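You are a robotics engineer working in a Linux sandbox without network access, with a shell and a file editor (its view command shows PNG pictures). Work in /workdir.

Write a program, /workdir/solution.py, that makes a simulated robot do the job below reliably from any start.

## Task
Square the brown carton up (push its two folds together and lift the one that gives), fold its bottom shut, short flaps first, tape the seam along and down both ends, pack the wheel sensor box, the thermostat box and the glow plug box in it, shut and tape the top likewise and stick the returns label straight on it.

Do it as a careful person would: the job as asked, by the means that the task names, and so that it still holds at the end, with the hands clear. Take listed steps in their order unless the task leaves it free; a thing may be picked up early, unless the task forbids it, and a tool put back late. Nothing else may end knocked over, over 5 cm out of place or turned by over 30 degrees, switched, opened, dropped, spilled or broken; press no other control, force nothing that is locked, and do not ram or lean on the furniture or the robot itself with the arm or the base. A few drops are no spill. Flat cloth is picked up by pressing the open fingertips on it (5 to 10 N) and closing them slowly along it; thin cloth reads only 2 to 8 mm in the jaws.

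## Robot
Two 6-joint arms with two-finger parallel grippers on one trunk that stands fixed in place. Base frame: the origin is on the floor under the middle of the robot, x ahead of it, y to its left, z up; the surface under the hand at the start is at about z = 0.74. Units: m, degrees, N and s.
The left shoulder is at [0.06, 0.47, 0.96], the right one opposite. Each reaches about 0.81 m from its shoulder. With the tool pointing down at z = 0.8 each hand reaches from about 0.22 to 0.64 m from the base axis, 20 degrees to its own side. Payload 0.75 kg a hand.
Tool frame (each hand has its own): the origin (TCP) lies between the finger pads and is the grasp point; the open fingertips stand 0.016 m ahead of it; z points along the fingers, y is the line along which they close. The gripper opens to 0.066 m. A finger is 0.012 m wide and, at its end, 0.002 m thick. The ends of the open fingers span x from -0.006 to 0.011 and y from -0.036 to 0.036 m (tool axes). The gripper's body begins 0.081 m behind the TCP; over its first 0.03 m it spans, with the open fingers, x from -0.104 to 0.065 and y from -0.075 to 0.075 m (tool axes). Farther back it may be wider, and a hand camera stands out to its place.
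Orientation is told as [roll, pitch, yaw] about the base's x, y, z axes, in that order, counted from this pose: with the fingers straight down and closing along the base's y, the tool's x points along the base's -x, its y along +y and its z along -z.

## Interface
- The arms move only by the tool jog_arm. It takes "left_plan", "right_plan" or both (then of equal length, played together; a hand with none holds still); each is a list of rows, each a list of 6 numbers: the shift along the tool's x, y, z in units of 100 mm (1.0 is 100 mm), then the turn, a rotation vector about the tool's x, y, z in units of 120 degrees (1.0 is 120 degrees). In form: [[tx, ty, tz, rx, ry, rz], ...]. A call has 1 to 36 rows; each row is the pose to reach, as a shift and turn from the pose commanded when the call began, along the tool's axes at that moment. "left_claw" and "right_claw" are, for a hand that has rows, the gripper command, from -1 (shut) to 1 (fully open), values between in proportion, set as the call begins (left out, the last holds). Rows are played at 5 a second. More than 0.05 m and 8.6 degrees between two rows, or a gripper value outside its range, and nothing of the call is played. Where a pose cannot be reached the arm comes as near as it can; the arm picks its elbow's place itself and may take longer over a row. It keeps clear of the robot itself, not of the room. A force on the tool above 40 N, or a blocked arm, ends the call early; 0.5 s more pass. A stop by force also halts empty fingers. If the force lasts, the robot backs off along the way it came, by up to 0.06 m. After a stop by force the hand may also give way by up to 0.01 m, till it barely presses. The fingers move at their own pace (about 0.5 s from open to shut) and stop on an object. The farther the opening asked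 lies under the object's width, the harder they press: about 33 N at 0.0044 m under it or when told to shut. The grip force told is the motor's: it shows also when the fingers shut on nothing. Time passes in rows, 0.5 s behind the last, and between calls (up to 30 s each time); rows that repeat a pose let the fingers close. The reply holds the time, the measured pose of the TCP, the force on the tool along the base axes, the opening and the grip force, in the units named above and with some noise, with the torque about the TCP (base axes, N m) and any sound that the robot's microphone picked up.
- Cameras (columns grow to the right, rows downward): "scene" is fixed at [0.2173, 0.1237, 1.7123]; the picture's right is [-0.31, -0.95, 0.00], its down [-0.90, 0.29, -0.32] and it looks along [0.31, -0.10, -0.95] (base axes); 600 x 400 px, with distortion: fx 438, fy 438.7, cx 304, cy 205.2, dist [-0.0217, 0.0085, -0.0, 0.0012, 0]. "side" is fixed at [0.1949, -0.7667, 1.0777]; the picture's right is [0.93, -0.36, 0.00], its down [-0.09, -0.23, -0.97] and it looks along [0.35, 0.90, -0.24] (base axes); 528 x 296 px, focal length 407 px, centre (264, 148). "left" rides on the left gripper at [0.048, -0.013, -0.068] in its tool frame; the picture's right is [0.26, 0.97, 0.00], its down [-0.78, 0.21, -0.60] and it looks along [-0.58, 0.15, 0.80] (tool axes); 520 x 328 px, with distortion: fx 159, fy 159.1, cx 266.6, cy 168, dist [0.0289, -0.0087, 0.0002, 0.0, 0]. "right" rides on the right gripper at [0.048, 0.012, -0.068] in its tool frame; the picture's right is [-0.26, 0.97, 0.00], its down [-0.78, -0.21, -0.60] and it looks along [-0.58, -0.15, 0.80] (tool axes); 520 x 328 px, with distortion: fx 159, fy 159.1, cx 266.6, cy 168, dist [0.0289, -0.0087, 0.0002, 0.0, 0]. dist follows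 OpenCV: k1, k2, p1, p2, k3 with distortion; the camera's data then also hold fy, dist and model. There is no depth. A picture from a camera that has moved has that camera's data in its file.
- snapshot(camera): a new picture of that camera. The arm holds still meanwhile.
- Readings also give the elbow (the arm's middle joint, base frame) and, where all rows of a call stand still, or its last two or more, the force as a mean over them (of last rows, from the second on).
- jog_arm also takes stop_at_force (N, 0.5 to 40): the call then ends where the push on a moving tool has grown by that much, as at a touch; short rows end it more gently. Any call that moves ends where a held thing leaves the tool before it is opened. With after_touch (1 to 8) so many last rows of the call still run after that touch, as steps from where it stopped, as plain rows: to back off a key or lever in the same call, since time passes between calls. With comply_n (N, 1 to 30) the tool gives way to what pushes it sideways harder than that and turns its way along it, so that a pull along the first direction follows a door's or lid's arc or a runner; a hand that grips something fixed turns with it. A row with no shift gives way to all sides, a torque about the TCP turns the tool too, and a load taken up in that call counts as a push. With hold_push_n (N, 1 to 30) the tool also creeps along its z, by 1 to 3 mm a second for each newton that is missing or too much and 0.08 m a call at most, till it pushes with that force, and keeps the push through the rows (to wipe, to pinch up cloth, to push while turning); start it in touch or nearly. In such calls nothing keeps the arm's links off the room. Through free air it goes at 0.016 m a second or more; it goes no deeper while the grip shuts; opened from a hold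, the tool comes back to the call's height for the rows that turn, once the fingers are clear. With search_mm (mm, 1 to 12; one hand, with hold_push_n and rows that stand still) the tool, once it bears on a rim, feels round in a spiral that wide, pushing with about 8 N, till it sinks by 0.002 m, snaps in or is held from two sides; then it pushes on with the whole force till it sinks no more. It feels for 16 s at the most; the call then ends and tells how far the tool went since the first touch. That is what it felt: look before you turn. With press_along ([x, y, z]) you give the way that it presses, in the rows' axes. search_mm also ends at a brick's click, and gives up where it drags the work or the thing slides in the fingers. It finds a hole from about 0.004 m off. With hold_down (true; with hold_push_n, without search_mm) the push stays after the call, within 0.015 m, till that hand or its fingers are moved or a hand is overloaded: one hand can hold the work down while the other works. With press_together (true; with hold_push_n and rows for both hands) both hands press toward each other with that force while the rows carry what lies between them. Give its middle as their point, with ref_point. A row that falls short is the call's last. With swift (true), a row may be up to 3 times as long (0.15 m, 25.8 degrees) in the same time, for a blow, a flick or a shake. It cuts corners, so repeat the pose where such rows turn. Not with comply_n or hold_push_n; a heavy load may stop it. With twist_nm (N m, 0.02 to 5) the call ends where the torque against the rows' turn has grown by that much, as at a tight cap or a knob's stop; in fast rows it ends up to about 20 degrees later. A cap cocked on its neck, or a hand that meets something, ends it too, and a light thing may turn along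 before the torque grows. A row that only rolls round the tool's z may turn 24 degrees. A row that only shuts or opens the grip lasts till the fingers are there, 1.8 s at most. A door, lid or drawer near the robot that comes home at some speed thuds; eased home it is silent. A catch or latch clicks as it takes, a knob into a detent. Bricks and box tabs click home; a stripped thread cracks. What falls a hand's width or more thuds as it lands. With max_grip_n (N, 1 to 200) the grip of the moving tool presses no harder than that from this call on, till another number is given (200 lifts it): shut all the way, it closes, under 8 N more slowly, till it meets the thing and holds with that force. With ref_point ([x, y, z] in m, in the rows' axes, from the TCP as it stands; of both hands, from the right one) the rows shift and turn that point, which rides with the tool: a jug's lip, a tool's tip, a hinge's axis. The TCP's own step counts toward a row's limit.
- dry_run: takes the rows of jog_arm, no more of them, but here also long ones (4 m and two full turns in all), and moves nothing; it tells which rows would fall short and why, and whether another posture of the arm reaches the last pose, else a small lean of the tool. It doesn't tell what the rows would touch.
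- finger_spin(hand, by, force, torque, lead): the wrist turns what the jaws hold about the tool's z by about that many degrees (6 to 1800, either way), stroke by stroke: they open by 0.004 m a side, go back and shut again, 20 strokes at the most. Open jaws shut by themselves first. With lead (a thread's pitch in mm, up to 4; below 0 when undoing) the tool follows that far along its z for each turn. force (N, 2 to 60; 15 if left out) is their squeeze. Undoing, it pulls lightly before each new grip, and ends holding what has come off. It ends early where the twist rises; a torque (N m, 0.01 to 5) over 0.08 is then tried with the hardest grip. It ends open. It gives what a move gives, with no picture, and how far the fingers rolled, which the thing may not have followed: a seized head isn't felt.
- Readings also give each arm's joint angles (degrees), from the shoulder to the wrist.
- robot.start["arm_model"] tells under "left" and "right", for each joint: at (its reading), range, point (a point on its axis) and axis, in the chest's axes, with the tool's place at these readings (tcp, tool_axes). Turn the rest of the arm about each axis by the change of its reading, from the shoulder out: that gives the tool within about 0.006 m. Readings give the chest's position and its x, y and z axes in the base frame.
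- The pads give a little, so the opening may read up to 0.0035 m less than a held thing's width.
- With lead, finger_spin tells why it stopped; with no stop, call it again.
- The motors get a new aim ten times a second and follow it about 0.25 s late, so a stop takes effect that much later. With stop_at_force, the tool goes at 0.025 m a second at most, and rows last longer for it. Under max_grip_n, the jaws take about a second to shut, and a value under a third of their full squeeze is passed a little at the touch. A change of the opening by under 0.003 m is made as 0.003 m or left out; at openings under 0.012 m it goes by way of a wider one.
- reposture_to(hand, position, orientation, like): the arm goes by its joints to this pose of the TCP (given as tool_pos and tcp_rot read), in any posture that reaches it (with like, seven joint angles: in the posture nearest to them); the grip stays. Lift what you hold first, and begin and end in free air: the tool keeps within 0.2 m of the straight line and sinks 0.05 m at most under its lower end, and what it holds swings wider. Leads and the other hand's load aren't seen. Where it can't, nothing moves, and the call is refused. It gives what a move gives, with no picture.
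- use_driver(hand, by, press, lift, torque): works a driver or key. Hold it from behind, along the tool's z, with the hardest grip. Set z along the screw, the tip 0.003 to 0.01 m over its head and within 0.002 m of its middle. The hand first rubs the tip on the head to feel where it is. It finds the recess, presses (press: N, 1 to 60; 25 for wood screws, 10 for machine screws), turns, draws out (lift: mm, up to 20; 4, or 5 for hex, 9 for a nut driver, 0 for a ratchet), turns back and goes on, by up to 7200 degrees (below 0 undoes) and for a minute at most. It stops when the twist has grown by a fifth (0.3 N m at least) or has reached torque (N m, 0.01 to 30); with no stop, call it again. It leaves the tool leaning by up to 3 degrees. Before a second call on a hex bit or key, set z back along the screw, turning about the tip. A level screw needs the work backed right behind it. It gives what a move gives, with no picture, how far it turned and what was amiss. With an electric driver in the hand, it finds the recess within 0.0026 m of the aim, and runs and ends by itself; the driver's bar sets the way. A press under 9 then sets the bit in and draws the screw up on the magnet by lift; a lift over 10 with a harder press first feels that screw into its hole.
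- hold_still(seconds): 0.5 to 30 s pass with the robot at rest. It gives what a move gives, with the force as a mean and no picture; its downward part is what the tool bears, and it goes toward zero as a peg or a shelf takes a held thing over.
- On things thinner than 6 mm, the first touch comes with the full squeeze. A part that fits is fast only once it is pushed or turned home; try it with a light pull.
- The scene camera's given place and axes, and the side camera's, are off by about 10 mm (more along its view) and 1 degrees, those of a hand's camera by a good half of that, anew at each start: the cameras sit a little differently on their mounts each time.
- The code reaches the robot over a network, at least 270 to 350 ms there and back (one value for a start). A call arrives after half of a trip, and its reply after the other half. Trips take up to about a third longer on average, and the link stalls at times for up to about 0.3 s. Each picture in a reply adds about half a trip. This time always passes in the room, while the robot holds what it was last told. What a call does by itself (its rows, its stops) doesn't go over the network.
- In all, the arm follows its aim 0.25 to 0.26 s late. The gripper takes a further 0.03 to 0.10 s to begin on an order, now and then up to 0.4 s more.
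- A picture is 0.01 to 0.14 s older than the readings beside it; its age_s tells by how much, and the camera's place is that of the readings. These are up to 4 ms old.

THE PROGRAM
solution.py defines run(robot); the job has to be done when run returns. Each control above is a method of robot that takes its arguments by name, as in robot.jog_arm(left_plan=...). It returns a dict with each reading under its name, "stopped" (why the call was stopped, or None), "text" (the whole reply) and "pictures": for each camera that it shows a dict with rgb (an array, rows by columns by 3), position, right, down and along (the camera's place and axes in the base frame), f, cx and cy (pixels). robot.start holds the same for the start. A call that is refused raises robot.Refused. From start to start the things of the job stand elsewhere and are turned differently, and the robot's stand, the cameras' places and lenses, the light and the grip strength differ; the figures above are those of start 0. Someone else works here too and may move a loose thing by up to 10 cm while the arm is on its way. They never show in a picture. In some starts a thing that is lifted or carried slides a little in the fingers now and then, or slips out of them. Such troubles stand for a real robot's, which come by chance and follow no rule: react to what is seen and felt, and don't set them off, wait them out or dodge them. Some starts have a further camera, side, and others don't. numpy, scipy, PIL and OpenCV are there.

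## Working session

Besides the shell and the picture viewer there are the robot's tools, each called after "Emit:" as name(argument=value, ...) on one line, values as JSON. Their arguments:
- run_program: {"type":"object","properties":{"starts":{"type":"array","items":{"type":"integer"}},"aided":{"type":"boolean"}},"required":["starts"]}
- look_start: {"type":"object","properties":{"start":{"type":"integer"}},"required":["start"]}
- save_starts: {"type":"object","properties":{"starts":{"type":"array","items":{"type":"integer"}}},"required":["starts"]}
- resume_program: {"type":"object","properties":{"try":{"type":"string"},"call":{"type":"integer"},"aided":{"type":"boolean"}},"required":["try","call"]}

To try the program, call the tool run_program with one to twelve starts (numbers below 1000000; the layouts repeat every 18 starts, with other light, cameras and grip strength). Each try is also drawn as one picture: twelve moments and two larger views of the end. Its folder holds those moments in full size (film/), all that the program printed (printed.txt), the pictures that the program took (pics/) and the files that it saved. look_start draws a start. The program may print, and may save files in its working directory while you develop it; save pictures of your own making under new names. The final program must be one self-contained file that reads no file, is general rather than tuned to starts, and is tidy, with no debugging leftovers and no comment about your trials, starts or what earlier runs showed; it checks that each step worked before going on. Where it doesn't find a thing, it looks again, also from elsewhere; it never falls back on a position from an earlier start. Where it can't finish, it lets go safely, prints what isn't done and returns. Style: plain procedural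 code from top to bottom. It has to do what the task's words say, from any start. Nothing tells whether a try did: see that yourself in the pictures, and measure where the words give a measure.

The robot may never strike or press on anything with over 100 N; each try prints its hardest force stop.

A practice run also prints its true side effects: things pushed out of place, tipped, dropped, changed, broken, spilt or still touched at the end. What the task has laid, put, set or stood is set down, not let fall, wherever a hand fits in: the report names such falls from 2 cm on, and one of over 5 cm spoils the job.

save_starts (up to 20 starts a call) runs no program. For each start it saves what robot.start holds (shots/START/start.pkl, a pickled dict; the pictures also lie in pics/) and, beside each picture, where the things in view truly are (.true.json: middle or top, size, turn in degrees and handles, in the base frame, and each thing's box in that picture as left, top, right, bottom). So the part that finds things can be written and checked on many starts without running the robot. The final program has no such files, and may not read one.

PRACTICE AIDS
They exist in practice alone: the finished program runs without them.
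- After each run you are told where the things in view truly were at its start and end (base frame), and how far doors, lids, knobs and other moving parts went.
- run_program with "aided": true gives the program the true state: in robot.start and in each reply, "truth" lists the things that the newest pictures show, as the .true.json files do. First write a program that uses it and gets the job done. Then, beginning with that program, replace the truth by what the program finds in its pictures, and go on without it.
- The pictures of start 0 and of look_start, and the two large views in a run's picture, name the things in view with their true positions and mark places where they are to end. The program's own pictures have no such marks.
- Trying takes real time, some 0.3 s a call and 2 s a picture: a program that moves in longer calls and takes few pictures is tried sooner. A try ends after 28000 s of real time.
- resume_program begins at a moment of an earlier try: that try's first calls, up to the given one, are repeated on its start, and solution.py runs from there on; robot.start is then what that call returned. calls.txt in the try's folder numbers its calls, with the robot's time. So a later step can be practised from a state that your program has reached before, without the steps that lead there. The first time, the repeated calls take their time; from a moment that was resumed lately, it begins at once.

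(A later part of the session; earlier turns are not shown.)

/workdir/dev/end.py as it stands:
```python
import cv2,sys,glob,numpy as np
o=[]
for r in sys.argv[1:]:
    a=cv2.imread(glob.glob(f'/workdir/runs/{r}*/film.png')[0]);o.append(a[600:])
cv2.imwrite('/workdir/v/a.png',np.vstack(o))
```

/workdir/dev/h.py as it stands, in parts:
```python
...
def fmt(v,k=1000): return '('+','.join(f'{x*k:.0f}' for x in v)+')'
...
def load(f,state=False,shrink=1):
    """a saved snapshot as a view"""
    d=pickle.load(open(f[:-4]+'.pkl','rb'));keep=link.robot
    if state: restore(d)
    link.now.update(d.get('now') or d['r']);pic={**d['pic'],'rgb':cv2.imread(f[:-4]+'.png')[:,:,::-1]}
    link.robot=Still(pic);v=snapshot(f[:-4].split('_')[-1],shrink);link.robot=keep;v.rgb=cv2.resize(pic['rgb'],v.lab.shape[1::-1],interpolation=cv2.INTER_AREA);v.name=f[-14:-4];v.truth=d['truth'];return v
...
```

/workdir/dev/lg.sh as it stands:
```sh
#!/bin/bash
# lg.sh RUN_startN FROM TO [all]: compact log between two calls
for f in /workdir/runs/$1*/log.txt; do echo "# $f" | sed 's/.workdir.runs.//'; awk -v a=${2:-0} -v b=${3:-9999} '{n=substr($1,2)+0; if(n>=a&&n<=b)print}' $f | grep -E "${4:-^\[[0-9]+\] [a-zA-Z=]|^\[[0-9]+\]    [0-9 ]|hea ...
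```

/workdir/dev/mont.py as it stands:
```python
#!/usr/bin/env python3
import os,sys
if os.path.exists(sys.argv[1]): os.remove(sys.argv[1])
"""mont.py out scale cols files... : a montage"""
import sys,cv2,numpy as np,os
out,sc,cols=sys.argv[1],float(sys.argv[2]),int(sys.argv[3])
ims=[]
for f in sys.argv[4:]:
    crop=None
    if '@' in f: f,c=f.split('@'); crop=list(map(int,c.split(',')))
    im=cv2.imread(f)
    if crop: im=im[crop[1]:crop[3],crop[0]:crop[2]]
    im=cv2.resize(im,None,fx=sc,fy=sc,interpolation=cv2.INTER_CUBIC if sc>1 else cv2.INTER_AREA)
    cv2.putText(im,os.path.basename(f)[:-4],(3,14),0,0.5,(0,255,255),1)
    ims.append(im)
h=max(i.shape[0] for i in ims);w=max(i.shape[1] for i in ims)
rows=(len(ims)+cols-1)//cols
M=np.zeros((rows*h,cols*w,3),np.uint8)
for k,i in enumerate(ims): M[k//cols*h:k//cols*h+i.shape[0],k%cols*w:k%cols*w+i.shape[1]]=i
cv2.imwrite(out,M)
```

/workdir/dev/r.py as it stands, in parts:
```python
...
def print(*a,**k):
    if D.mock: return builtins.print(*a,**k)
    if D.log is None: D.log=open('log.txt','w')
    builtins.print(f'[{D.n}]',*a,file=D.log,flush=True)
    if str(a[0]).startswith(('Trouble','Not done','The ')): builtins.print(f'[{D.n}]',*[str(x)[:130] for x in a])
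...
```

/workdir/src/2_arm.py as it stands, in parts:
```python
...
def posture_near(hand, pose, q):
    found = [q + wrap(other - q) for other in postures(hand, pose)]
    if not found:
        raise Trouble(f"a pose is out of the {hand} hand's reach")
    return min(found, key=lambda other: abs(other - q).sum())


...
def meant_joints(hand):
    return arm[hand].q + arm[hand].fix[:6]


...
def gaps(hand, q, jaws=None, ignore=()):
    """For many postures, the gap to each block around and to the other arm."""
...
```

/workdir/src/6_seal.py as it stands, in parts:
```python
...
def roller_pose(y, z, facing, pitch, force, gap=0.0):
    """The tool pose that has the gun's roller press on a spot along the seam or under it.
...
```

Emit:
run_program(starts=[39,43,44,24,29,27], aided=true)

```text
start 39: the program ran to its end; ended at 632 s after 239 calls; force stops 0; side effects: none; picture: runs/078_start39/film.png
truly, at the start (base frame, m): brown carton middle [0.342, 0.123, 0.742], turned -70.0 degrees; wheel sensor box middle [0.54, 0.288, 0.758], turned -61.0 degrees; brown carton inside top [0.3, 0.108, 0.828], turned -70.0 degrees; thermostat box middle [0.281, 0.35, 0.76], turned -110.0 degrees; glow plug box middle [0.497, 0.391, 0.754], turned 172.0 degrees; returns label middle [0.278, -0.364, 0.815], turned -80.0 degrees; brown carton back bottom flap middle [0.311, -0.069, 0.752], turned to 0.0 degrees (shut 90.0, open 0.0); brown carton front bottom flap middle [0.254, 0.091, 0.742], turned to 0.0 degrees (shut 90.0, open 0.0); brown carton left bottom flap middle [0.246, 0.126, 0.749], turned to 0.0 degrees (shut 90.0, open 0.0); brown carton back wall middle [0.399, -0.037, 0.752], turned to 178.0 degrees (shut 90.0, open 0.0);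 brown carton right bottom flap middle [0.326, -0.1, 0.745], turned to -0.0 degrees (shut 90.0, open 0.0); brown carton left wall middle [0.331, 0.156, 0.749], turned to 2.0 degrees (shut 90.0, open 0.0); brown carton right wall middle [0.411, -0.07, 0.745], turned to 2.0 degrees (shut 90.0, open 0.0); brown carton back top flap middle [0.488, -0.006, 0.752], turned to 0.0 degrees (shut 90.0, open 0.0); brown carton front top flap middle [0.431, 0.154, 0.742], turned to 0.0 degrees (shut 90.0, open 0.0); brown carton left top flap middle [0.415, 0.186, 0.749], turned to 0.0 degrees (shut 90.0, open 0.0)
truly, at the end (base frame, m): brown carton middle [0.355, -0.116, 0.876], turned -51.0 degrees; wheel sensor box middle [0.54, 0.288, 0.758], turned -61.0 degrees; brown carton inside top [0.422, -0.061, 0.921], turned -51.0 degrees; thermostat box middle [0.281, 0.35, 0.76], turned -110.0 degrees; glow plug box middle [0.497, 0.391, 0.754], turned 172.0 degrees; returns label middle [0.278, -0.364, 0.815], turned -80.0 degrees; brown carton right wall middle [0.502, -0.158, 0.876], turned to 87.7 degrees (shut 90.0, open 0.0); brown carton left wall middle [0.347, 0.03, 0.876], turned to 87.7 degrees (shut 90.0, open 0.0); brown carton right bottom flap middle [0.476, -0.124, 0.923], turned to 90.0 degrees (shut 90.0, open 0.0); brown carton left bottom flap middle [0.373, -0.004, 0.921], turned to 93.0 degrees (shut 90.0, open 0.0); brown carton back bottom flap middle [0.46, -0.039, 0.927], turned to 90.2 degrees (shut 90.0, open 0.0); brown carton right top flap middle [0.502, -0.158, 0.787], turned to -0.0 degrees (shut 90.0, open 0.0); brown carton left top flap middle [0.347, 0.03, 0.787], turned to -0.0 degrees (shut 90.0, open 0.0); brown carton front bottom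 flap middle [0.389, -0.089, 0.927], turned to 90.2 degrees (shut 90.0, open 0.0); brown carton back wall middle [0.494, -0.011, 0.876], turned to 92.3 degrees (shut 90.0, open 0.0); brown carton back top flap middle [0.494, -0.011, 0.783], turned to 0.2 degrees (shut 90.0, open 0.0)
truly, parts that move: brown carton back bottom flap turns from 90 (shut) to 0 (open) degrees: 0 at the start, 0 to 90.3 on the way, 90.2 at the end; brown carton front bottom flap turns from 90 (shut) to 0 (open) degrees: 0 at the start, 0 to 90.3 on the way, 90.2 at the end; brown carton left bottom flap turns from 90 (shut) to 0 (open) degrees: 0 at the start, 0 to 152.6 on the way, 93 at the end; brown carton back wall turns from 90 (shut) to 0 (open) degrees: 178 at the start, 46 to 178 on the way, 92.3 at the end; brown carton right bottom flap turns from 90 (shut) to 0 (open) degrees: -0 at the start, -0.4 to 146.9 on the way, 90 at the end; brown carton left wall turns from 90 (shut) to 0 (open) degrees: 2 at the start, 2 to 134 on the way, 87.7 at the end; brown carton right wall turns from 90 (shut) to 0 (open) degrees: 2 at the start, 2 to 134 on the way, 87.7 at the end; brown carton back top flap turns from 90 (shut) to 0 (open) degrees: 0 at the start, -3 to 1.3 on the way, 0.2 at the end
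[171] Trouble while shutting and taping the bottom: a move fell short.
[239] Trouble while shutting and taping the bottom: the tape does not lie all along the seam and down both ends.
[239] Not done: shutting and taping the bottom, turning the carton over, packing the wheel sensor box, packing the glow plug box, packing the ther

start 43: the program ran to its end; ended at 987 s after 369 calls; force stops 1, the hardest at 40 N; side effects: returns gun is still touched; picture: runs/078_start43/film.png
truly, at the start (base frame, m): brown carton middle [0.455, 0.062, 0.742], turned -83.0 degrees; wheel sensor box middle [0.353, 0.289, 0.758], turned 137.0 degrees; brown carton inside top [0.41, 0.056, 0.828], turned -83.0 degrees; thermostat box middle [0.455, 0.259, 0.76], turned -87.0 degrees; glow plug box middle [0.413, 0.416, 0.754], turned 74.0 degrees; returns label middle [0.31, -0.367, 0.815], turned -94.0 degrees; brown carton left bottom flap middle [0.361, 0.085, 0.749], turned to 0.0 degrees (shut 90.0, open 0.0); brown carton left wall middle [0.45, 0.096, 0.749], turned to 2.0 degrees (shut 90.0, open 0.0); brown carton back bottom flap middle [0.382, -0.119, 0.752], turned to 0.0 degrees (shut 90.0, open 0.0); brown carton front bottom flap middle [0.362, 0.05, 0.742], turned to 0.0 degrees (shut 90.0, open 0.0); brown carton right bottom flap middle [0.391, -0.153, 0.745], turned to -0.0 degrees (shut 90.0, open 0.0); brown carton left top flap middle [0.54, 0.107, 0.749], turned to 0.0 degrees (shut 90.0, open 0.0); brown carton back wall middle [0.476, -0.107, 0.752], turned to 178.0 degrees (shut 90.0, open 0.0); brown carton right wall middle [0.48, -0.142, 0.745], turned to 2.0 degrees (shut 90.0, open 0.0); brown carton front top flap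 middle [0.548, 0.073, 0.742], turned to 0.0 degrees (shut 90.0, open 0.0); brown carton back top flap middle [0.569, -0.096, 0.752], turned to 0.0 degrees (shut 90.0, open 0.0)
truly, at the end (base frame, m): brown carton middle [0.493, 0.0, 0.792], turned -53.0 degrees; wheel sensor box middle [0.385, -0.091, 0.765], turned 128.0 degrees; brown carton inside top [0.424, -0.053, 0.748], turned -53.0 degrees; thermostat box middle [0.429, -0.051, 0.767], turned 127.0 degrees; glow plug box middle [0.475, -0.025, 0.761], turned -53.0 degrees; returns label middle [0.31, -0.367, 0.815], turned -94.0 degrees; red tape gun middle [0.293, 0.126, 0.939], turned -60.0 degrees; brown carton left wall middle [0.352, 0.042, 0.792], turned to 87.8 degrees (shut 90.0, open 0.0); brown carton left top flap middle [0.379, 0.009, 0.837], turned to 92.7 degrees (shut 90.0, open 0.0); brown carton left bottom flap middle [0.379, 0.009, 0.745], turned to 89.7 degrees (shut 90.0, open 0.0); brown carton front top flap middle [0.458, -0.026, 0.843], turned to 90.2 degrees (shut 90.0, open 0.0); brown carton back top flap middle [0.393, -0.084, 0.843], turned to 90.2 degrees (shut 90.0, open 0.0); brown carton back wall middle [0.358, -0.11, 0.792], turned to 92.2 degrees (shut 90.0, open 0.0); brown carton front bottom flap middle [0.458, -0.026, 0.742], turned to 90.0 degrees (shut 90.0, open 0.0); brown carton back bottom flap middle [0.393, -0.084, 0.742], turned to 90.0 degrees (shut 90.0, open 0.0); brown carton right top flap middle [0.472, -0.119, 0.839], turned to 90.0 degrees (shut 90.0, open 0.0)
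truly, parts that move: brown carton left bottom flap turns from 90 (shut) to 0 (open) degrees: 0 at the start, -0.1 to 150.8 on the way, 89.7 at the end; brown carton left wall turns from 90 (shut) to 0 (open) degrees: 2 at the start, 2 to 132.1 on the way, 87.8 at the end; brown carton back bottom flap turns from 90 (shut) to 0 (open) degrees: 0 at the start, 0 to 90.2 on the way, 90 at the end; brown carton front bottom flap turns from 90 (shut) to 0 (open) degrees: 0 at the start, -0.4 to 90.3 on the way, 90 at the end; brown carton right bottom flap turns from 90 (shut) to 0 (open) degrees: -0 at the start, -0 to 147.1 on the way, 89.7 at the end; brown carton left top flap turns from 90 (shut) to 0 (open) degrees: 0 at the start, 0 to 152 on the way, 92.7 at the end; brown carton back wall turns from 90 (shut) to 0 (open) degrees: 178 at the start, 47.9 to 178 on the way, 92.2 at the end; brown carton right wall turns from 90 (shut) to 0 (open) degrees: 2 at the start, 2 to 132.1 on the way, 87.8 at the end
[314] Trouble while folding the top's short flaps: a short flap springs up again.
[365] Trouble while shutting and taping the top: stopped in row 5 (right hand): the arm was blocked; the commanded pose is now the measu
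[367] Trouble while backing off: stopped in row 4 (right hand): the force on the tool passed its limit at 40 N (the readings are from af
[368] Trouble while shutting and taping the top: the right hand has no room or reach for its work.
[369] Trouble while backing off: stopped in row 5 (right hand): the arm was blocked; the commanded pose is now the measured one.
[369] Not done: shutting and taping the top, sticking the label on, taking the hands clear

start 44: the program ran to its end; ended at 1084 s after 409 calls; force stops 0; side effects: none; picture: runs/078_start44/film.png
truly, at the start (base frame, m): wheel sensor box middle [0.354, 0.37, 0.758], turned -91.0 degrees; brown carton inside top [0.429, 0.171, 0.828], turned -88.0 degrees; thermostat box middle [0.605, 0.369, 0.76], turned 118.0 degrees; glow plug box middle [0.477, 0.395, 0.754], turned 152.0 degrees; returns label middle [0.416, -0.338, 0.815], turned -116.0 degrees; brown carton back bottom flap middle [0.384, -0.001, 0.752], turned to 0.0 degrees (shut 90.0, open 0.0); brown carton right bottom flap middle [0.389, -0.036, 0.745], turned to -0.0 degrees (shut 90.0, open 0.0); brown carton back wall middle [0.478, 0.002, 0.752], turned to 178.0 degrees (shut 90.0, open 0.0); brown carton right wall middle [0.479, -0.033, 0.745], turned to 2.0 degrees (shut 90.0, open 0.0); brown carton front bottom flap middle [0.379, 0.169, 0.742], turned to 0.0 degrees (shut 90.0, open 0.0); brown carton left bottom flap middle [0.382, 0.204, 0.749], turned to 0.0 degrees (shut 90.0, open 0.0); brown carton back top flap middle [0.572, 0.005, 0.752], turned to 0.0 degrees (shut 90.0, open 0.0); brown carton left wall middle [0.472, 0.207, 0.749], turned to 2.0 degrees (shut 90.0, open 0.0); brown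 carton right top flap middle [0.569, -0.03, 0.745], turned to -0.0 degrees (shut 90.0, open 0.0); brown carton front top flap middle [0.567, 0.175, 0.742], turned to 0.0 degrees (shut 90.0, open 0.0); brown carton left top flap middle [0.562, 0.21, 0.749], turned to 0.0 degrees (shut 90.0, open 0.0)
truly, at the end (base frame, m): brown carton middle [0.499, 0.004, 0.792], turned -52.0 degrees; wheel sensor box middle [0.39, -0.085, 0.765], turned -52.0 degrees; brown carton inside top [0.43, -0.049, 0.748], turned -52.0 degrees; thermostat box middle [0.437, -0.049, 0.767], turned 129.0 degrees; glow plug box middle [0.482, -0.02, 0.761], turned 128.0 degrees; returns label middle [0.399, -0.078, 0.846], turned -143.0 degrees; label feeder middle [0.439, -0.35, 0.777], turned -116.0 degrees; brown carton back wall middle [0.366, -0.108, 0.792], turned to 92.2 degrees (shut 90.0, open 0.0)
truly, parts that move: brown carton back bottom flap turns from 90 (shut) to 0 (open) degrees: 0 at the start, 0 to 90.3 on the way, 90 at the end; brown carton right bottom flap turns from 90 (shut) to 0 (open) degrees: -0 at the start, -0.5 to 146.7 on the way, 89.7 at the end; brown carton back wall turns from 90 (shut) to 0 (open) degrees: 178 at the start, 45.5 to 178 on the way, 92.2 at the end; brown carton right wall turns from 90 (shut) to 0 (open) degrees: 2 at the start, 2 to 134.5 on the way, 87.8 at the end; brown carton front bottom flap turns from 90 (shut) to 0 (open) degrees: 0 at the start, 0 to 90.3 on the way, 90 at the end; brown carton left bottom flap turns from 90 (shut) to 0 (open) degrees: 0 at the start, -0.8 to 153.6 on the way, 89.7 at the end; brown carton back top flap turns from 90 (shut) to 0 (open) degrees: 0 at the start, -2.5 to 90.3 on the way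, 90.2 at the end; brown carton left wall turns from 90 (shut) to 0 (open) degrees: 2 at the start, 2 to 134.5 on the way, 87.8 at the end
[409] The carton is packed, taped and labelled.

start 24: the program ran to its end; ended at 1078 s after 403 calls; force stops 0; side effects: returns label is still touched; picture: runs/078_start24/film.png
truly, at the start (base frame, m): brown carton middle [0.431, 0.033, 0.742], turned -82.0 degrees; wheel sensor box middle [0.364, 0.289, 0.758], turned 73.0 degrees; brown carton inside top [0.387, 0.027, 0.828], turned -82.0 degrees; thermostat box middle [0.494, 0.258, 0.76], turned -63.0 degrees; glow plug box middle [0.68, 0.249, 0.754], turned 13.0 degrees; returns label middle [0.43, -0.346, 0.815], turned -77.0 degrees; brown carton back bottom flap middle [0.361, -0.148, 0.752], turned to 0.0 degrees (shut 90.0, open 0.0); brown carton right bottom flap middle [0.37, -0.183, 0.745], turned to -0.0 degrees (shut 90.0, open 0.0); brown carton back wall middle [0.454, -0.136, 0.752], turned to 178.0 degrees (shut 90.0, open 0.0); brown carton front bottom flap middle [0.339, 0.02, 0.742], turned to 0.0 degrees (shut 90.0, open 0.0); brown carton left bottom flap middle [0.338, 0.055, 0.749], turned to 0.0 degrees (shut 90.0, open 0.0); brown carton left wall middle [0.427, 0.067, 0.749], turned to 2.0 degrees (shut 90.0, open 0.0); brown carton back top flap middle [0.547, -0.123, 0.752], turned to 0.0 degrees (shut 90.0, open 0.0); brown carton left top flap middle [0.516, 0.08, 0.749], turned to 0.0 degrees (shut 90.0, open 0.0); label feeder middle [0.455, -0.34, 0.777], turned -77.0 degrees; brown carton front top flap middle [0.524, 0.045, 0.742], turned to 0.0 degrees (shut 90.0, open 0.0)
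truly, at the end (base frame, m): brown carton middle [0.504, -0.002, 0.792], turned -52.0 degrees; wheel sensor box middle [0.396, -0.091, 0.765], turned -51.0 degrees; brown carton inside top [0.435, -0.055, 0.748], turned -52.0 degrees; thermostat box middle [0.44, -0.053, 0.767], turned -52.0 degrees; glow plug box middle [0.481, -0.018, 0.761], turned -53.0 degrees; returns label middle [0.398, -0.083, 0.887], turned -141.0 degrees; brown carton back top flap middle [0.404, -0.086, 0.843], turned to 90.2 degrees (shut 90.0, open 0.0); brown carton left top flap middle [0.39, 0.006, 0.839], turned to 89.9 degrees (shut 90.0, open 0.0); brown carton back wall middle [0.37, -0.112, 0.792], turned to 91.9 degrees (shut 90.0, open 0.0); brown carton front top flap middle [0.47, -0.028, 0.843], turned to 90.2 degrees (shut 90.0, open 0.0); brown carton left wall middle [0.363, 0.04, 0.792], turned to 88.1 degrees (shut 90.0, open 0.0); brown carton right top flap middle [0.484, -0.12, 0.839], turned to 89.9 degrees (shut 90.0, open 0.0); brown carton back bottom flap middle [0.404, -0.086, 0.742], turned to 90.0 degrees (shut 90.0, open 0.0); brown carton left bottom flap middle [0.39, 0.006, 0.745], turned to 89.7 degrees (shut 90.0, open 0.0); brown carton front bottom flap middle [0.47, -0.028, 0.742], turned to 90.0 degrees (shut 90.0, open 0.0); brown carton right bottom flap middle [0.484, -0.12, 0.745], turned to 89.7 degrees (shut 90.0, open 0.0)
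truly, parts that move: brown carton back bottom flap turns from 90 (shut) to 0 (open) degrees: 0 at the start, 0 to 90.2 on the way, 90 at the end; brown carton right bottom flap turns from 90 (shut) to 0 (open) degrees: -0 at the start, -0.8 to 147 on the way, 89.7 at the end; brown carton back wall turns from 90 (shut) to 0 (open) degrees: 178 at the start, 45.4 to 178 on the way, 91.9 at the end; brown carton front bottom flap turns from 90 (shut) to 0 (open) degrees: 0 at the start, -0.6 to 90.3 on the way, 90 at the end; brown carton left bottom flap turns from 90 (shut) to 0 (open) degrees: 0 at the start, -0.7 to 151.2 on the way, 89.7 at the end; brown carton left wall turns from 90 (shut) to 0 (open) degrees: 2 at the start, 2 to 134.6 on the way, 88.1 at the end; brown carton back top flap turns from 90 (shut) to 0 (open) degrees: 0 at the start, -2.8 to 90.3 on the way, 90.2 at the end; brown carton left top flap turns from 90 (shut) to 0 (open) degrees: 0 at the start, -0.4 to 146.7 on the way, 89.9 at the end
[401] Trouble while sticking the label on: the left hand has no room or reach for its work.
[403] Trouble while sticking the label on: the right hand has no room or reach for its work.
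[403] Not done: sticking the label on, taking the hands clear

start 29: the program ran to its end; ended at 325 s after 119 calls; force stops 0; side effects: none; picture: runs/078_start29/film.png
truly, at the start (base frame, m): brown carton middle [0.383, 0.058, 0.742], turned -67.0 degrees; wheel sensor box middle [0.275, 0.307, 0.758], turned -81.0 degrees; brown carton inside top [0.342, 0.041, 0.828], turned -67.0 degrees; thermostat box middle [0.401, 0.259, 0.76], turned -73.0 degrees; glow plug box middle [0.406, 0.43, 0.754], turned 145.0 degrees; returns label middle [0.309, -0.347, 0.815], turned -80.0 degrees; brown carton front bottom flap middle [0.296, 0.022, 0.742], turned to 0.0 degrees (shut 90.0, open 0.0); brown carton left bottom flap middle [0.286, 0.056, 0.749], turned to 0.0 degrees (shut 90.0, open 0.0); brown carton back bottom flap middle [0.362, -0.135, 0.752], turned to 0.0 degrees (shut 90.0, open 0.0); brown carton left wall middle [0.369, 0.09, 0.749], turned to 2.0 degrees (shut 90.0, open 0.0); brown carton back wall middle [0.449, -0.099, 0.752], turned to 178.0 degrees (shut 90.0, open 0.0); brown carton right bottom flap middle [0.379, -0.166, 0.745], turned to -0.0 degrees (shut 90.0, open 0.0); brown carton front top flap middle [0.469, 0.094, 0.742], turned to 0.0 degrees (shut 90.0, open 0.0); brown carton left top flap middle [0.452, 0.125, 0.749], turned to 0.0 degrees (shut 90.0, open 0.0); brown carton back top flap middle [0.535, -0.062, 0.752], turned to 0.0 degrees (shut 90.0, open 0.0); label feeder middle [0.335, -0.343, 0.777], turned -80.0 degrees
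truly, at the end (base frame, m): wheel sensor box middle [0.275, 0.307, 0.758], turned -81.0 degrees; brown carton inside top [0.459, 0.169, 0.828], turned -101.0 degrees; thermostat box middle [0.411, 0.343, 0.76], turned -96.0 degrees; glow plug box middle [0.406, 0.43, 0.754], turned 145.0 degrees; returns label middle [0.309, -0.347, 0.815], turned -80.0 degrees; brown carton back bottom flap middle [0.379, 0.012, 0.755], turned to 0.4 degrees (shut 90.0, open 0.0); brown carton right bottom flap middle [0.376, -0.023, 0.746], turned to 0.0 degrees (shut 90.0, open 0.0); brown carton front bottom flap middle [0.411, 0.179, 0.742], turned to 0.3 degrees (shut 90.0, open 0.0); brown carton back wall middle [0.471, -0.006, 0.755], turned to 176.9 degrees (shut 90.0, open 0.0); brown carton left bottom flap middle [0.421, 0.213, 0.75], turned to 0.1 degrees (shut 90.0, open 0.0); brown carton back top flap middle [0.563, -0.023, 0.756], turned to -0.8 degrees (shut 90.0, open 0.0); brown carton left wall middle [0.51, 0.196, 0.75], turned to 3.1 degrees (shut 90.0, open 0.0); label feeder middle [0.335, -0.343, 0.777], turned -80.0 degrees; brown carton front top flap middle [0.595, 0.143, 0.742], turned to 0.5 degrees (shut 90.0, open 0.0); brown carton left top flap middle [0.598, 0.179, 0.75], turned to -0.1 degrees (shut 90.0, open 0.0); carton leaflet middle [0.734, 0.059, 0.873], turned -97.0 degrees
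truly, parts that move: brown carton front bottom flap turns from 90 (shut) to 0 (open) degrees: 0 at the start, 0 to 0.3 on the way, 0.3 at the end; brown carton left bottom flap turns from 90 (shut) to 0 (open) degrees: 0 at the start, 0 to 0.3 on the way, 0.1 at the end; brown carton back bottom flap turns from 90 (shut) to 0 (open) degrees: 0 at the start, -0.3 to 0.4 on the way, 0.4 at the end; brown carton left wall turns from 90 (shut) to 0 (open) degrees: 2 at the start, 2 to 4.3 on the way, 3.1 at the end; brown carton back wall turns from 90 (shut) to 0 (open) degrees: 178 at the start, 175.7 to 178 on the way, 176.9 at the end; brown carton right bottom flap turns from 90 (shut) to 0 (open) degrees: -0 at the start, -0 to 0.2 on the way, 0 at the end; brown carton front top flap turns from 90 (shut) to 0 (open) degrees: 0 at the start, 0 to 0.5 on the way, 0.5 at the end; brown carton left top flap turns from 90 (shut) to 0 (open) degrees: 0 at the start, -0.1 to 0 on the way, -0.1 at the end
[84] Trouble while squaring the carton: the carton did not stay square.
[119] Trouble while squaring the carton: the carton did not stay square.
[119] Not done: squaring the carton, standing it bottom up, folding the bottom's short flaps, shutting and taping the bottom, turning the carton o

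start 27: the program ran to its end; ended at 1025 s after 395 calls; force stops 0; side effects: returns carton back top is still touched; picture: runs/078_start27/film.png
truly, at the start (base frame, m): brown carton middle [0.48, 0.065, 0.742], turned -90.0 degrees; wheel sensor box middle [0.595, 0.383, 0.758], turned -8.0 degrees; brown carton inside top [0.435, 0.065, 0.828], turned -90.0 degrees; thermostat box middle [0.481, 0.369, 0.76], turned -150.0 degrees; glow plug box middle [0.596, 0.251, 0.754], turned -46.0 degrees; returns label middle [0.405, -0.33, 0.815], turned -90.0 degrees; brown carton back bottom flap middle [0.386, -0.105, 0.752], turned to 0.0 degrees (shut 90.0, open 0.0); brown carton front bottom flap middle [0.386, 0.065, 0.742], turned to 0.0 degrees (shut 90.0, open 0.0); brown carton back wall middle [0.48, -0.105, 0.752], turned to 178.0 degrees (shut 90.0, open 0.0); brown carton left bottom flap middle [0.39, 0.1, 0.749], turned to 0.0 degrees (shut 90.0, open 0.0); brown carton left wall middle [0.48, 0.1, 0.749], turned to 2.0 degrees (shut 90.0, open 0.0); brown carton back top flap middle [0.574, -0.105, 0.752], turned to 0.0 degrees (shut 90.0, open 0.0); brown carton right top flap middle [0.57, -0.14, 0.745], turned to -0.0 degrees (shut 90.0, open 0.0); brown carton front top flap middle [0.574, 0.065, 0.742], turned to 0.0 degrees (shut 90.0, open 0.0); brown carton left top flap middle [0.57, 0.1, 0.749], turned to 0.0 degrees (shut 90.0, open 0.0); label feeder middle [0.431, -0.33, 0.777], turned -90.0 degrees
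truly, at the end (base frame, m): brown carton middle [0.548, 0.052, 0.793], turned -58.0 degrees; wheel sensor box middle [0.43, -0.03, 0.765], turned -60.0 degrees; brown carton inside top [0.475, 0.005, 0.748], turned -58.0 degrees; thermostat box middle [0.477, 0.001, 0.765], turned 123.0 degrees; glow plug box middle [0.535, 0.02, 0.761], turned -61.0 degrees; returns label middle [0.405, -0.33, 0.815], turned -90.0 degrees; brown carton left top flap middle [0.435, 0.07, 0.84], turned to 89.2 degrees (shut 90.0, open 0.0); red tape gun middle [0.621, -0.402, 0.769], turned -95.0 degrees; brown carton back top flap middle [0.403, -0.046, 0.886], turned to -1.6 degrees (shut 90.0, open 0.0); brown carton left wall middle [0.411, 0.106, 0.793], turned to 88.4 degrees (shut 90.0, open 0.0); brown carton back wall middle [0.404, -0.045, 0.793], turned to 91.6 degrees (shut 90.0, open 0.0); brown carton front top flap middle [0.536, 0.044, 0.884], turned to 19.9 degrees (shut 90.0, open 0.0); brown carton left bottom flap middle [0.435, 0.07, 0.746], turned to 89.7 degrees (shut 90.0, open 0.0); brown carton back bottom flap middle [0.44, -0.022, 0.742], turned to 89.8 degrees (shut 90.0, open 0.0); brown carton right top flap middle [0.517, -0.064, 0.844], turned to 83.2 degrees (shut 90.0, open 0.0); label feeder middle [0.431, -0.33, 0.777], turned -90.0 degrees
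truly, parts that move: brown carton back bottom flap turns from 90 (shut) to 0 (open) degrees: 0 at the start, 0 to 90.3 on the way, 89.8 at the end; brown carton front bottom flap turns from 90 (shut) to 0 (open) degrees: 0 at the start, 0 to 90.3 on the way, 89.8 at the end; brown carton back wall turns from 90 (shut) to 0 (open) degrees: 178 at the start, 45 to 178 on the way, 91.6 at the end; brown carton left bottom flap turns from 90 (shut) to 0 (open) degrees: 0 at the start, -0.7 to 153.2 on the way, 89.7 at the end; brown carton left wall turns from 90 (shut) to 0 (open) degrees: 2 at the start, 2 to 135 on the way, 88.4 at the end; brown carton back top flap turns from 90 (shut) to 0 (open) degrees: 0 at the start, -10.7 to 0.8 on the way, -1.6 at the end; brown carton right top flap turns from 90 (shut) to 0 (open) degrees: -0 at the start, -0.1 to 137.1 on the way, 83.2 at the end; brown carton front top flap turns from 90 (shut) to 0 (open) degrees: 0 at the start, -0.5 to 25.9 on the way, 19.9 at the end
[342] Trouble while shutting and taping the top: the tape does not take hold.
[384] Trouble while shutting and taping the top: the tape does not take hold.
[395] Not done: shutting and taping the top, sticking the label on, taking the hands clear
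```

```bash
cd /workdir; head -14 /tmp/top.txt; ls -ld --time-style=full-iso runs/078*/log.txt | cut -c30-
```

```text
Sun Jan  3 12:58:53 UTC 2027
%CPU   RSS COMMAND
15.0 226164 python3.13
14.8 228292 python3.13
14.4 227428 python3.13
13.9 192980 python3.13
1.44 0.94 0.57 1/159 9069
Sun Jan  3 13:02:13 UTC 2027
%CPU   RSS COMMAND
14.8 226772 python3.13
14.8 228316 python3.13
14.2 226776 python3.13
13.7 218388 python3.13
2.35 1.64 0.91 5/155 9089
5 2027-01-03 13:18:02.931132374 +0000 runs/078_start24/log.txt
9 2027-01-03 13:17:25.307130787 +0000 runs/078_start27/log.txt
7 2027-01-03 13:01:38.487090852 +0000 runs/078_start29/log.txt
5 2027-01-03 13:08:46.487108904 +0000 runs/078_start39/log.txt
5 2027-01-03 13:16:45.363129102 +0000 runs/078_start43/log.txt
0 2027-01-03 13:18:39.231133905 +0000 runs/078_start44/log.txt
```

```bash
cd /workdir; bash dev/lg.sh 078_start39 140 240; bash dev/lg.sh 078_start43 312 315;  bash dev/lg.sh 078_start43 345 370; bash dev/lg.sh 078_start24 390 410; bash dev/lg.sh 078_start29 51 120
```

```text
# 078_start39/log.txt
[143] carton slr 0.77 (432,-49,877) 0 180 40 88 94/90/0/1 -1/-1/0/1 | true (430,-54,876) 0 180 39 88 93/89/1/0 0/0/1/1
[150] gun rs 0.83 (588,-426,769) 83 | true-est (-5,-6,0) yaw -1 tilt 0
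[159] carton sl 0.80 (416,-60,877) 0 180 40 87 0/-1/1/1 | true (417,-65,875) 0 179 39 88 93/90/90/90 0/?/-3/13
[160] in hand gun (1,-0,33) (-0,10,-0) (581,-215,1091) -117 | true-est (-2,-5,1) yaw 0 tilt 100
[171] . seal:188>draw_tape:152 rF=(-2,2,-5) o=22.1 right hand out of reach, approached as far as the arm can: row 28 (row 28: the arm can't take that pose from this posture; short by 0.023 m
[171] raised at seal:188>draw_tape:152
[171] Trouble while shutting and taping the bottom: a move fell short.
[181] gun rs 0.84 (586,-426,769) 83 | true-est (-5,-6,0) yaw -1 tilt 0
[181] wheel sensor r FAIL (535,294,758) -60 | true-est (5,-6,0) yaw -1 tilt 0
[184] gun s 0.88 (588,-425,769) 84 | true-est (-7,-7,0) yaw -2 tilt 0
[185] scan (416,-60,877) 0 180 40 87 90/90/50/46 0/-1/1/1 | true (424,-62,876) 0 180 39 88
[192] carton slr 0.56 (424,-57,877) 0 180 40 86 90/90/50/48 0/-1/1/1 | true (424,-62,876) 0 180 39 88 93/90/90/90 0/0/1/1
[199] gun rs 0.83 (586,-426,769) 83 | true-est (-5,-6,0) yaw -1 tilt 0
[208] carton sl 0.84 (424,-57,877) 0 180 40 87 0/-1/1/1 | true (423,-62,876) 0 180 39 88 93/90/90/90 0/?/1/1
[209] in hand gun (-2,0,53) (0,17,-0) (577,-222,1086) -127 | true-est (1,-4,-1) yaw -1 tilt 108
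[219] . seal:188>draw_tape:151>roll:132 rF=(-2,-14,-5) o=23.0 heard: snap
[232] gun rs 0.84 (584,-432,769) 83 | true-est (-5,-6,0) yaw -1 tilt 0
[239] carton slr 0.83 (425,-60,877) 0 180 40 88 0/0/1/0 | true (424,-64,876) 0 180 39 88 93/90/90/90
[239] tape [1. 0.71 1. ]
[239] raised at seal:190>check_tape:176
[239] Trouble while shutting and taping the bottom: the tape does not lie all along the seam and down both ends.
# 078_start43/log.txt
[314] carton slr 0.74 (427,-53,792) 0 360 37 88 93/93/-1/1 | true (424,-53,792) 0 360 37 88 85/90/1/0
[314] gun l FAIL (533,-432,769) 77
[314] scan (427,-53,792) 0 360 37 88 82/90/-1/1 | true (424,-53,792) 0 360 37 88 85/90/1/0
[314] raised at fold_short_flaps:36
[314] Trouble while folding the top's short flaps: a short flap springs up again.
[315] carton s 0.85 (426,-53,792) 0 360 37 88 82/90/-2/0 | true (424,-53,792) 0 360 37 88 85/90/1/0
# 078_start43/log.txt
[353] carton sl 0.88 (426,-54,792) 0 360 37 88 90/90/90/90 | true (424,-54,792) 0 360 37 88 93/90/90/90
[354] in hand gun (1,-0,4) (-0,0,-0) (565,-233,1011) -56 | true-est (-2,1,1) yaw -18 tilt 92
[364] . seal:188>draw_tape:151>roll:132 rF=(-1,-12,-1) o=22.0 heard: snap
[365] . seal:188>draw_tape:152 rF=(1,3,-2) o=22.0 stopped in row 5 (right hand): the arm was blocked; the commanded pose is now the measured one
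[365] raised at seal:188>draw_tape:152
[365] Trouble while shutting and taping the top: stopped in row 5 (right hand): the arm was blocked; the commanded pose is now the measured one.
[367] . back_off:49>put_gun_back:106>travel:341>swing:168 rF=(-0,-5,-2) o=22.0 stopped in row 4 (right hand): the force on the tool passed its limit at 40 N (the readings are from after the 
[367] raised at back_off:49>put_gun_back:106>travel:341>swing:168
[367] Trouble while backing off: stopped in row 4 (right hand): the force on the tool passed its limit at 40 N (the readings are from after the stop); the commanded pose is now the measured 
[368] NO POSTURE right -0.067695268616534
[368] 0 (240,-470,1000) (0,-37,134,0,78,0) base -0.068
[368] raised at seal:183>clear_away:22>rest:376
[368] Trouble while shutting and taping the top: the right hand has no room or reach for its work.
[369] . back_off:49>put_gun_back:106>travel:341>swing:168 rF=(-1,-8,-3) o=22.0 stopped in row 5 (right hand): the arm was blocked; the commanded pose is now the measured one
[369] raised at back_off:49>put_gun_back:106>travel:341>swing:168
[369] Trouble while backing off: stopped in row 5 (right hand): the arm was blocked; the commanded pose is now the measured one.
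# 078_start24/log.txt
[390] label sr 0.85 (427,-350,815) 12 | true-est (3,4,0) yaw 1 tilt 0
[399] carton sr 0.78 (437,-60,792) 0 360 37 88 90/90/90/90 | true (437,-57,792) 0 360 38 88 90/90/90/90
[401] NO POSTURE left -inf
[401] 0 (427,-107,901) (50,64,22,29,69,-52) label0 0.043
[401] raised at stick_label:160
[401] Trouble while sticking the label on: the left hand has no room or reach for its work.
[403] label s 0.61 (415,-88,845) -53 | true-est (-17,5,42) yaw 2 tilt 27
[403] NO POSTURE right -0.010483835106498375
[403] 3 (358,-65,849) (64,35,126,-150,61,-100) label0 -0.005
[403] raised at stick_label:151>take_label:132>approach:118
[403] Trouble while sticking the label on: the right hand has no room or reach for its work.
# 078_start29/log.txt
[51] == cp 1 t=121
[52] carton s 0.91 (419,-20,747) 0 90 23 2 |
[59] carton slr 0.89 (418,-20,747) 0 90 22 2 | true (416,-21,747) 0 90 23 2
[61] carton s 0.89 (460,9,747) 0 90 -4 2 | true (457,9,747) 0 90 -4 2 0/?/-1/0
[70] carton slr 0.88 (460,9,747) 0 90 -4 2 | true (456,9,747) 0 90 -4 2 0/0/-1/0
[75] pin -0.9 3.2
[84] carton slr 0.74 (486,92,747) 0 90 -6 2 | true (480,92,750) 0 90 -6 4 ?/0/-1/0
[84] thermostat s 0.84 (415,344,760) -95 | true-est (-4,-1,0) yaw -1 tilt 0
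[84] raised at square_up:124
[84] Trouble while squaring the carton: the carton did not stay square.
[85] carton s 0.89 (486,92,747) 0 90 -6 2 | true (480,92,750) 0 90 -6 4 ?/0/-1/0
[94] carton slr 0.75 (487,92,747) 0 90 -7 2 | true (480,92,750) 0 90 -6 4 0/0/-1/0
[96] carton s 0.89 (464,8,747) 0 90 -4 2 | true (460,8,747) 0 90 -4 2 0/?/-1/0
[105] carton slr 0.89 (463,8,747) 0 90 -4 2 | true (460,8,747) 0 90 -4 2 0/0/-1/0
[110] pin -0.8 2.9
[119] carton slr 0.83 (492,77,747) 0 90 -11 2 | true (487,78,748) 0 90 -11 3 0/0/-1/1
[119] raised at square_up:124
[119] Trouble while squaring the carton: the carton did not stay square.
```

```bash
cd /workdir; bash dev/lg.sh 078_start27 250 345 | grep -v "^\[[0-9]*\] carton s"; bash dev/lg.sh 078_start27 305 345 | grep "carton s"; bash dev/lg.sh 078_start29 71 81 .; ls runs/078_start29/film runs/078_start43/film | tr '\n' ' '; python dev/end.py 078_start43 078_start29
```

```text
# 078_start27/log.txt
[255] in hand wheel sensor (0,1,2) (-0,3,0) (380,-29,978) -53 | true-est (-1,0,1) yaw 0 tilt 17
[259] wheel sensor l 0.64 (415,-78,765) -53 | true-est (-8,6,-0) yaw -0 tilt 0
[259] == cp 7 t=694
[261] glow plug s 0.86 (599,282,754) -27 | true-est (-3,-0,0) yaw 0 tilt 0
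[264] glow plug sl 0.87 (599,283,754) -27 | true-est (-3,-1,0) yaw 0 tilt 0
[271] in hand glow plug (2,0,-1) (-0,-1,-0) (430,10,982) -53 | true-est (-0,0,0) yaw 0 tilt 17
[275] glow plug l 0.84 (470,-27,761) -53 | true-est (-2,-2,-0) yaw -0 tilt 0
[275] == cp 8 t=728
[282] thermostat s 0.85 (484,370,760) 30 | true-est (-3,-1,0) yaw 0 tilt 0
[286] thermostat ls 0.85 (482,370,760) 30 | true-est (-1,-1,0) yaw 0 tilt 0
[293] in hand thermostat (-0,0,4) (-0,0,0) (408,-10,973) -54 | true-est (-3,-0,1) yaw -0 tilt 0
[297] thermostat l 0.60 (433,-45,767) -54 | true-est (-3,-1,-0) yaw -0 tilt 0
[297] == cp 9 t=781
[311] scan (432,-49,792) 0 360 37 88 90/86/-1/0 | true (429,-49,792) 0 360 37 88 90/83/1/0
[311] == cp 10 t=824
[329] gun rs 0.85 (626,-402,769) 83 | true-est (-2,-0,0) yaw -0 tilt 0
[339] in hand gun (-2,-0,4) (-0,2,-0) (569,-227,1010) -66 | true-est (-3,1,2) yaw -2 tilt 91
[342] raised at seal:188>draw_tape:145
[342] Trouble while shutting and taping the top: the tape does not take hold.
[305] carton slr 0.76 (430,-49,792) 0 360 37 87 1/1/-1/1 | true (428,-48,792) 0 360 37 88 1/1/1/0
[311] carton slr 0.76 (432,-49,792) 0 360 37 88 93/93/-1/0 | true (429,-49,792) 0 360 37 88 90/83/1/0
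[320] carton slr 0.79 (431,-49,792) 0 360 38 88 90/86/-1/0 | true (429,-49,792) 0 360 37 88 90/83/1/0
[338] carton sl 0.65 (455,-30,792) 0 360 30 88 90/90/90/90 | true (453,-30,793) 0 360 31 88 90/83/-7/26
# 078_start29/log.txt
[71] . square_up:110>pin_lower_layer:93 lF=(-2,5,4) o=0.0
[72] . square_up:110>pin_lower_layer:94 lF=(-6,12,16) o=0.0
[73] . square_up:110>pin_lower_layer:96 lF=(2,-6,-6) o=0.0
[74] . square_up:110>pin_lower_layer:97 lF=(-3,0,-5) o=0.0
[75] . square_up:110>pin_lower_layer:99 lF=(-5,12,18) o=0.0
[75] pin -0.9 3.2
[76] . square_up:112 rF=(2,1,2) o=0.0
[77] . square_up:114 rF=(-8,-8,2) o=0.0
[78] . square_up:115
[79] . square_up:116 rF=(6,5,-3) o=0.0
[80] . square_up:119 lF=(4,-6,-5) o=0.0
[81] . square_up:121
runs/078_start29/film: 00_0s.png 01_26s.png 02_45s.png 03_77s.png 04_96s.png 05_127s.png 06_151s.png 07_177s.png 08_220s.png 09_245s.png 10_269s.png 11_325s.png  runs/078_start43/film: 00_0s.png 01_82s.png 02_214s.png 03_316s.png 04_483s.png 05_559s.png 06_658s.png 07_727s.png 08_783s.png 09_830s.png 10_907s.png 11_987s.png 
```

View /workdir/v/a.png

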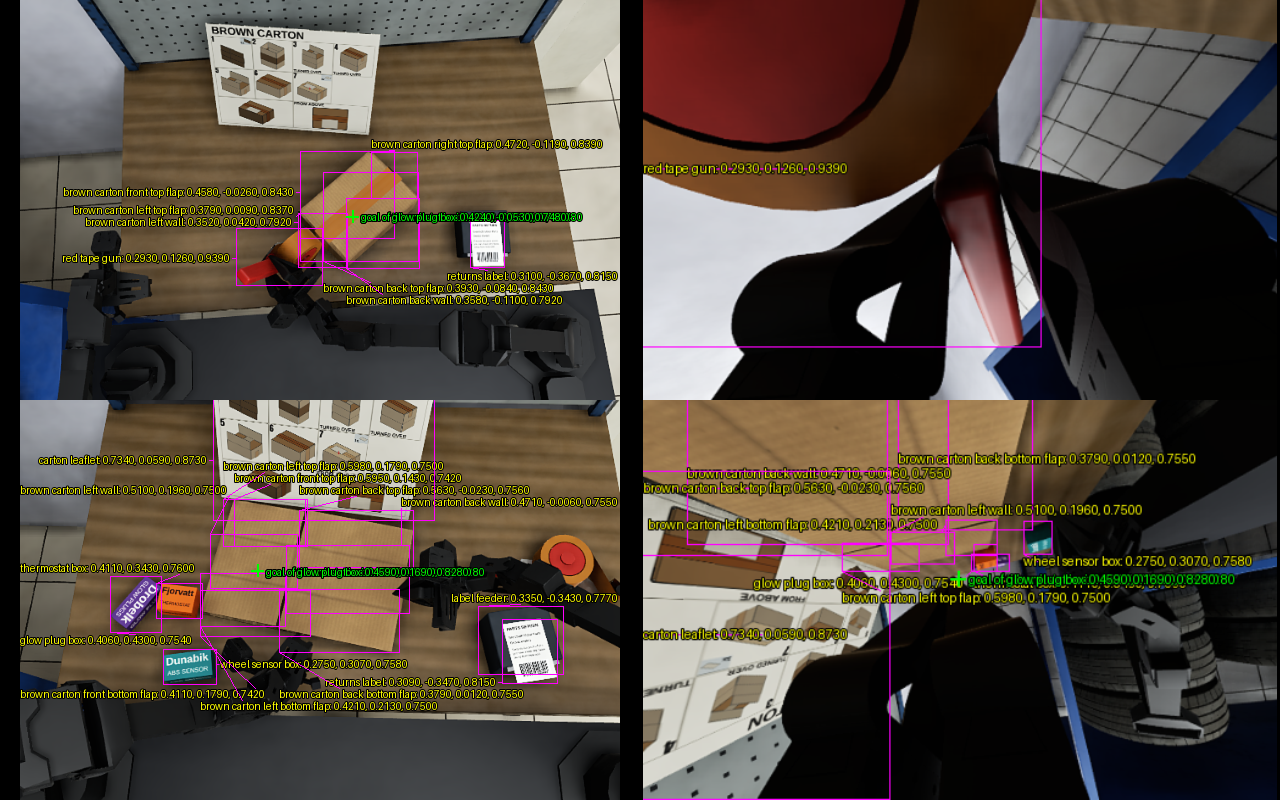

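```bash
cd /workdir; ls runs/078_start43 | grep -v "^s[0-9]" | tr '\n' ' '; sed -n '364,368p' runs/078_start43/calls.txt | cut -c1-300; cat > /tmp/a.py <<'E'
exec(open('/workdir/dev/h.py').read())
for f in('078_start43/s354_right.png','078_start39/s160_right.png'):
    v=load('/workdir/runs/'+f,True);end=END+BOARD/2;tail=.047
    print(arm['right'].fix[:6].round(1))
    q=meant_joints('right')
    for s in [(-end,-tail,-90,95,5),(0,0,0,80,15),(end,0,0,78,15),(end,-.015,90,30,6),(end,-tail,90,30,6),(end,-tail,90,65,4),(end,-tail,90,55,0,.04),(end,.05,90,50,0,.04),(0,.05,90,65,0,.02),(-end-.08,.05,90,80,0)]:
        p=roller_pose(*s);q=posture_near('right',p,q);g=gaps('right',q[None],None,('carton','left'))[0];print(np.round(s,3),fmt(p[0]),fmt(q-arm['right'].fix[:6],1),g.argmin(),g.min().round(3))
E
python /tmp/a.py; python dev/mont.py v/a.png 0.7 3 runs/078_start29/film/06* runs/078_start29/film/07* runs/078_start29/film/10*  runs/078_start43/film/11*
```

```text
calls.txt cp_1.pkl cp_10.pkl cp_2.pkl cp_3.pkl cp_4.pkl cp_5.pkl cp_6.pkl cp_7.pkl cp_8.pkl cp_9.pkl film film.png log.txt pics printed.txt solution.py 364 973.1 s jog_arm
365 974.9 s jog_arm
366 976.7 s jog_arm
367 979.9 s jog_arm
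368 984.7 s jog_arm
[ 1.   0.4 -0.4 -2.9 -0.5  0.1]
[ -0.124  -0.047 -90.     95.      5.   ] (540,-190,976) (25,23,119,-11,-52,18) 0 0.042
[ 0  0  0 80 15] (432,-50,1027) (53,17,116,27,-45,-28) 7 0.036
[ 0.124  0.     0.    78.    15.   ] (353,53,1027) (71,25,101,51,-48,-48) 0 0.084
[ 0.124 -0.015 90.    30.     6.   ] (269,164,949) (83,48,75,66,-55,-112) 1 0.052
[ 0.124 -0.047 90.    30.     6.   ] (269,164,917) (83,52,75,64,-56,-108) 1 0.02
[ 0.124 -0.047 90.    65.     4.   ] (324,91,977) (75,35,95,54,-53,-65) 0 0.044
[ 0.124 -0.047 90.    55.     0.     0.04 ] (278,152,966) (82,44,79,65,-54,-82) 0 0.041
[ 0.124  0.05  90.    50.     0.     0.04 ] (269,163,1055) (83,38,72,75,-50,-103) 1 0.125
[ 0.    0.05 90.   65.    0.    0.02] (384,13,1074) (64,16,105,48,-41,-63) 7 0.09
[-0.204  0.05  90.    80.     0.   ] (549,-203,1080) (23,10,114,-21,-35,9) 0 0.137
[-0.3 -0.   0.3  2.2 -1.9  0.9]
[ -0.124  -0.047 -90.     95.      5.   ] (535,-192,1060) (25,11,116,-25,-38,26) 0 0.127
[ 0  0  0 80 15] (422,-57,1111) (54,6,112,25,-30,-35) 0 0.168
[ 0.124  0.     0.    78.    15.   ] (339,44,1111) (72,15,100,54,-38,-61) 1 0.155
[ 0.124 -0.015 90.    30.     6.   ] (250,151,1033) (86,36,80,64,-49,-120) 1 0.136
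[ 0.124 -0.047 90.    30.     6.   ] (250,151,1001) (86,39,81,61,-51,-115) 1 0.104
[ 0.124 -0.047 90.    65.     4.   ] (308,80,1061) (78,23,97,55,-45,-76) 0 0.129
[ 0.124 -0.047 90.    55.     0.     0.04 ] (259,139,1050) (85,33,82,64,-48,-92) 1 0.104
[ 0.124  0.05  90.    50.     0.     0.04 ] (250,150,1139) (86,29,71,78,-45,-117) 1 0.165
[ 0.    0.05 90.   65.    0.    0.02] (371,5,1158) (66,7,101,55,-29,-79) 9 0.202
[-0.204  0.05  90.    80.     0.   ] (544,-204,1164) (23,3,105,133,27,-149) 9 0.201
```

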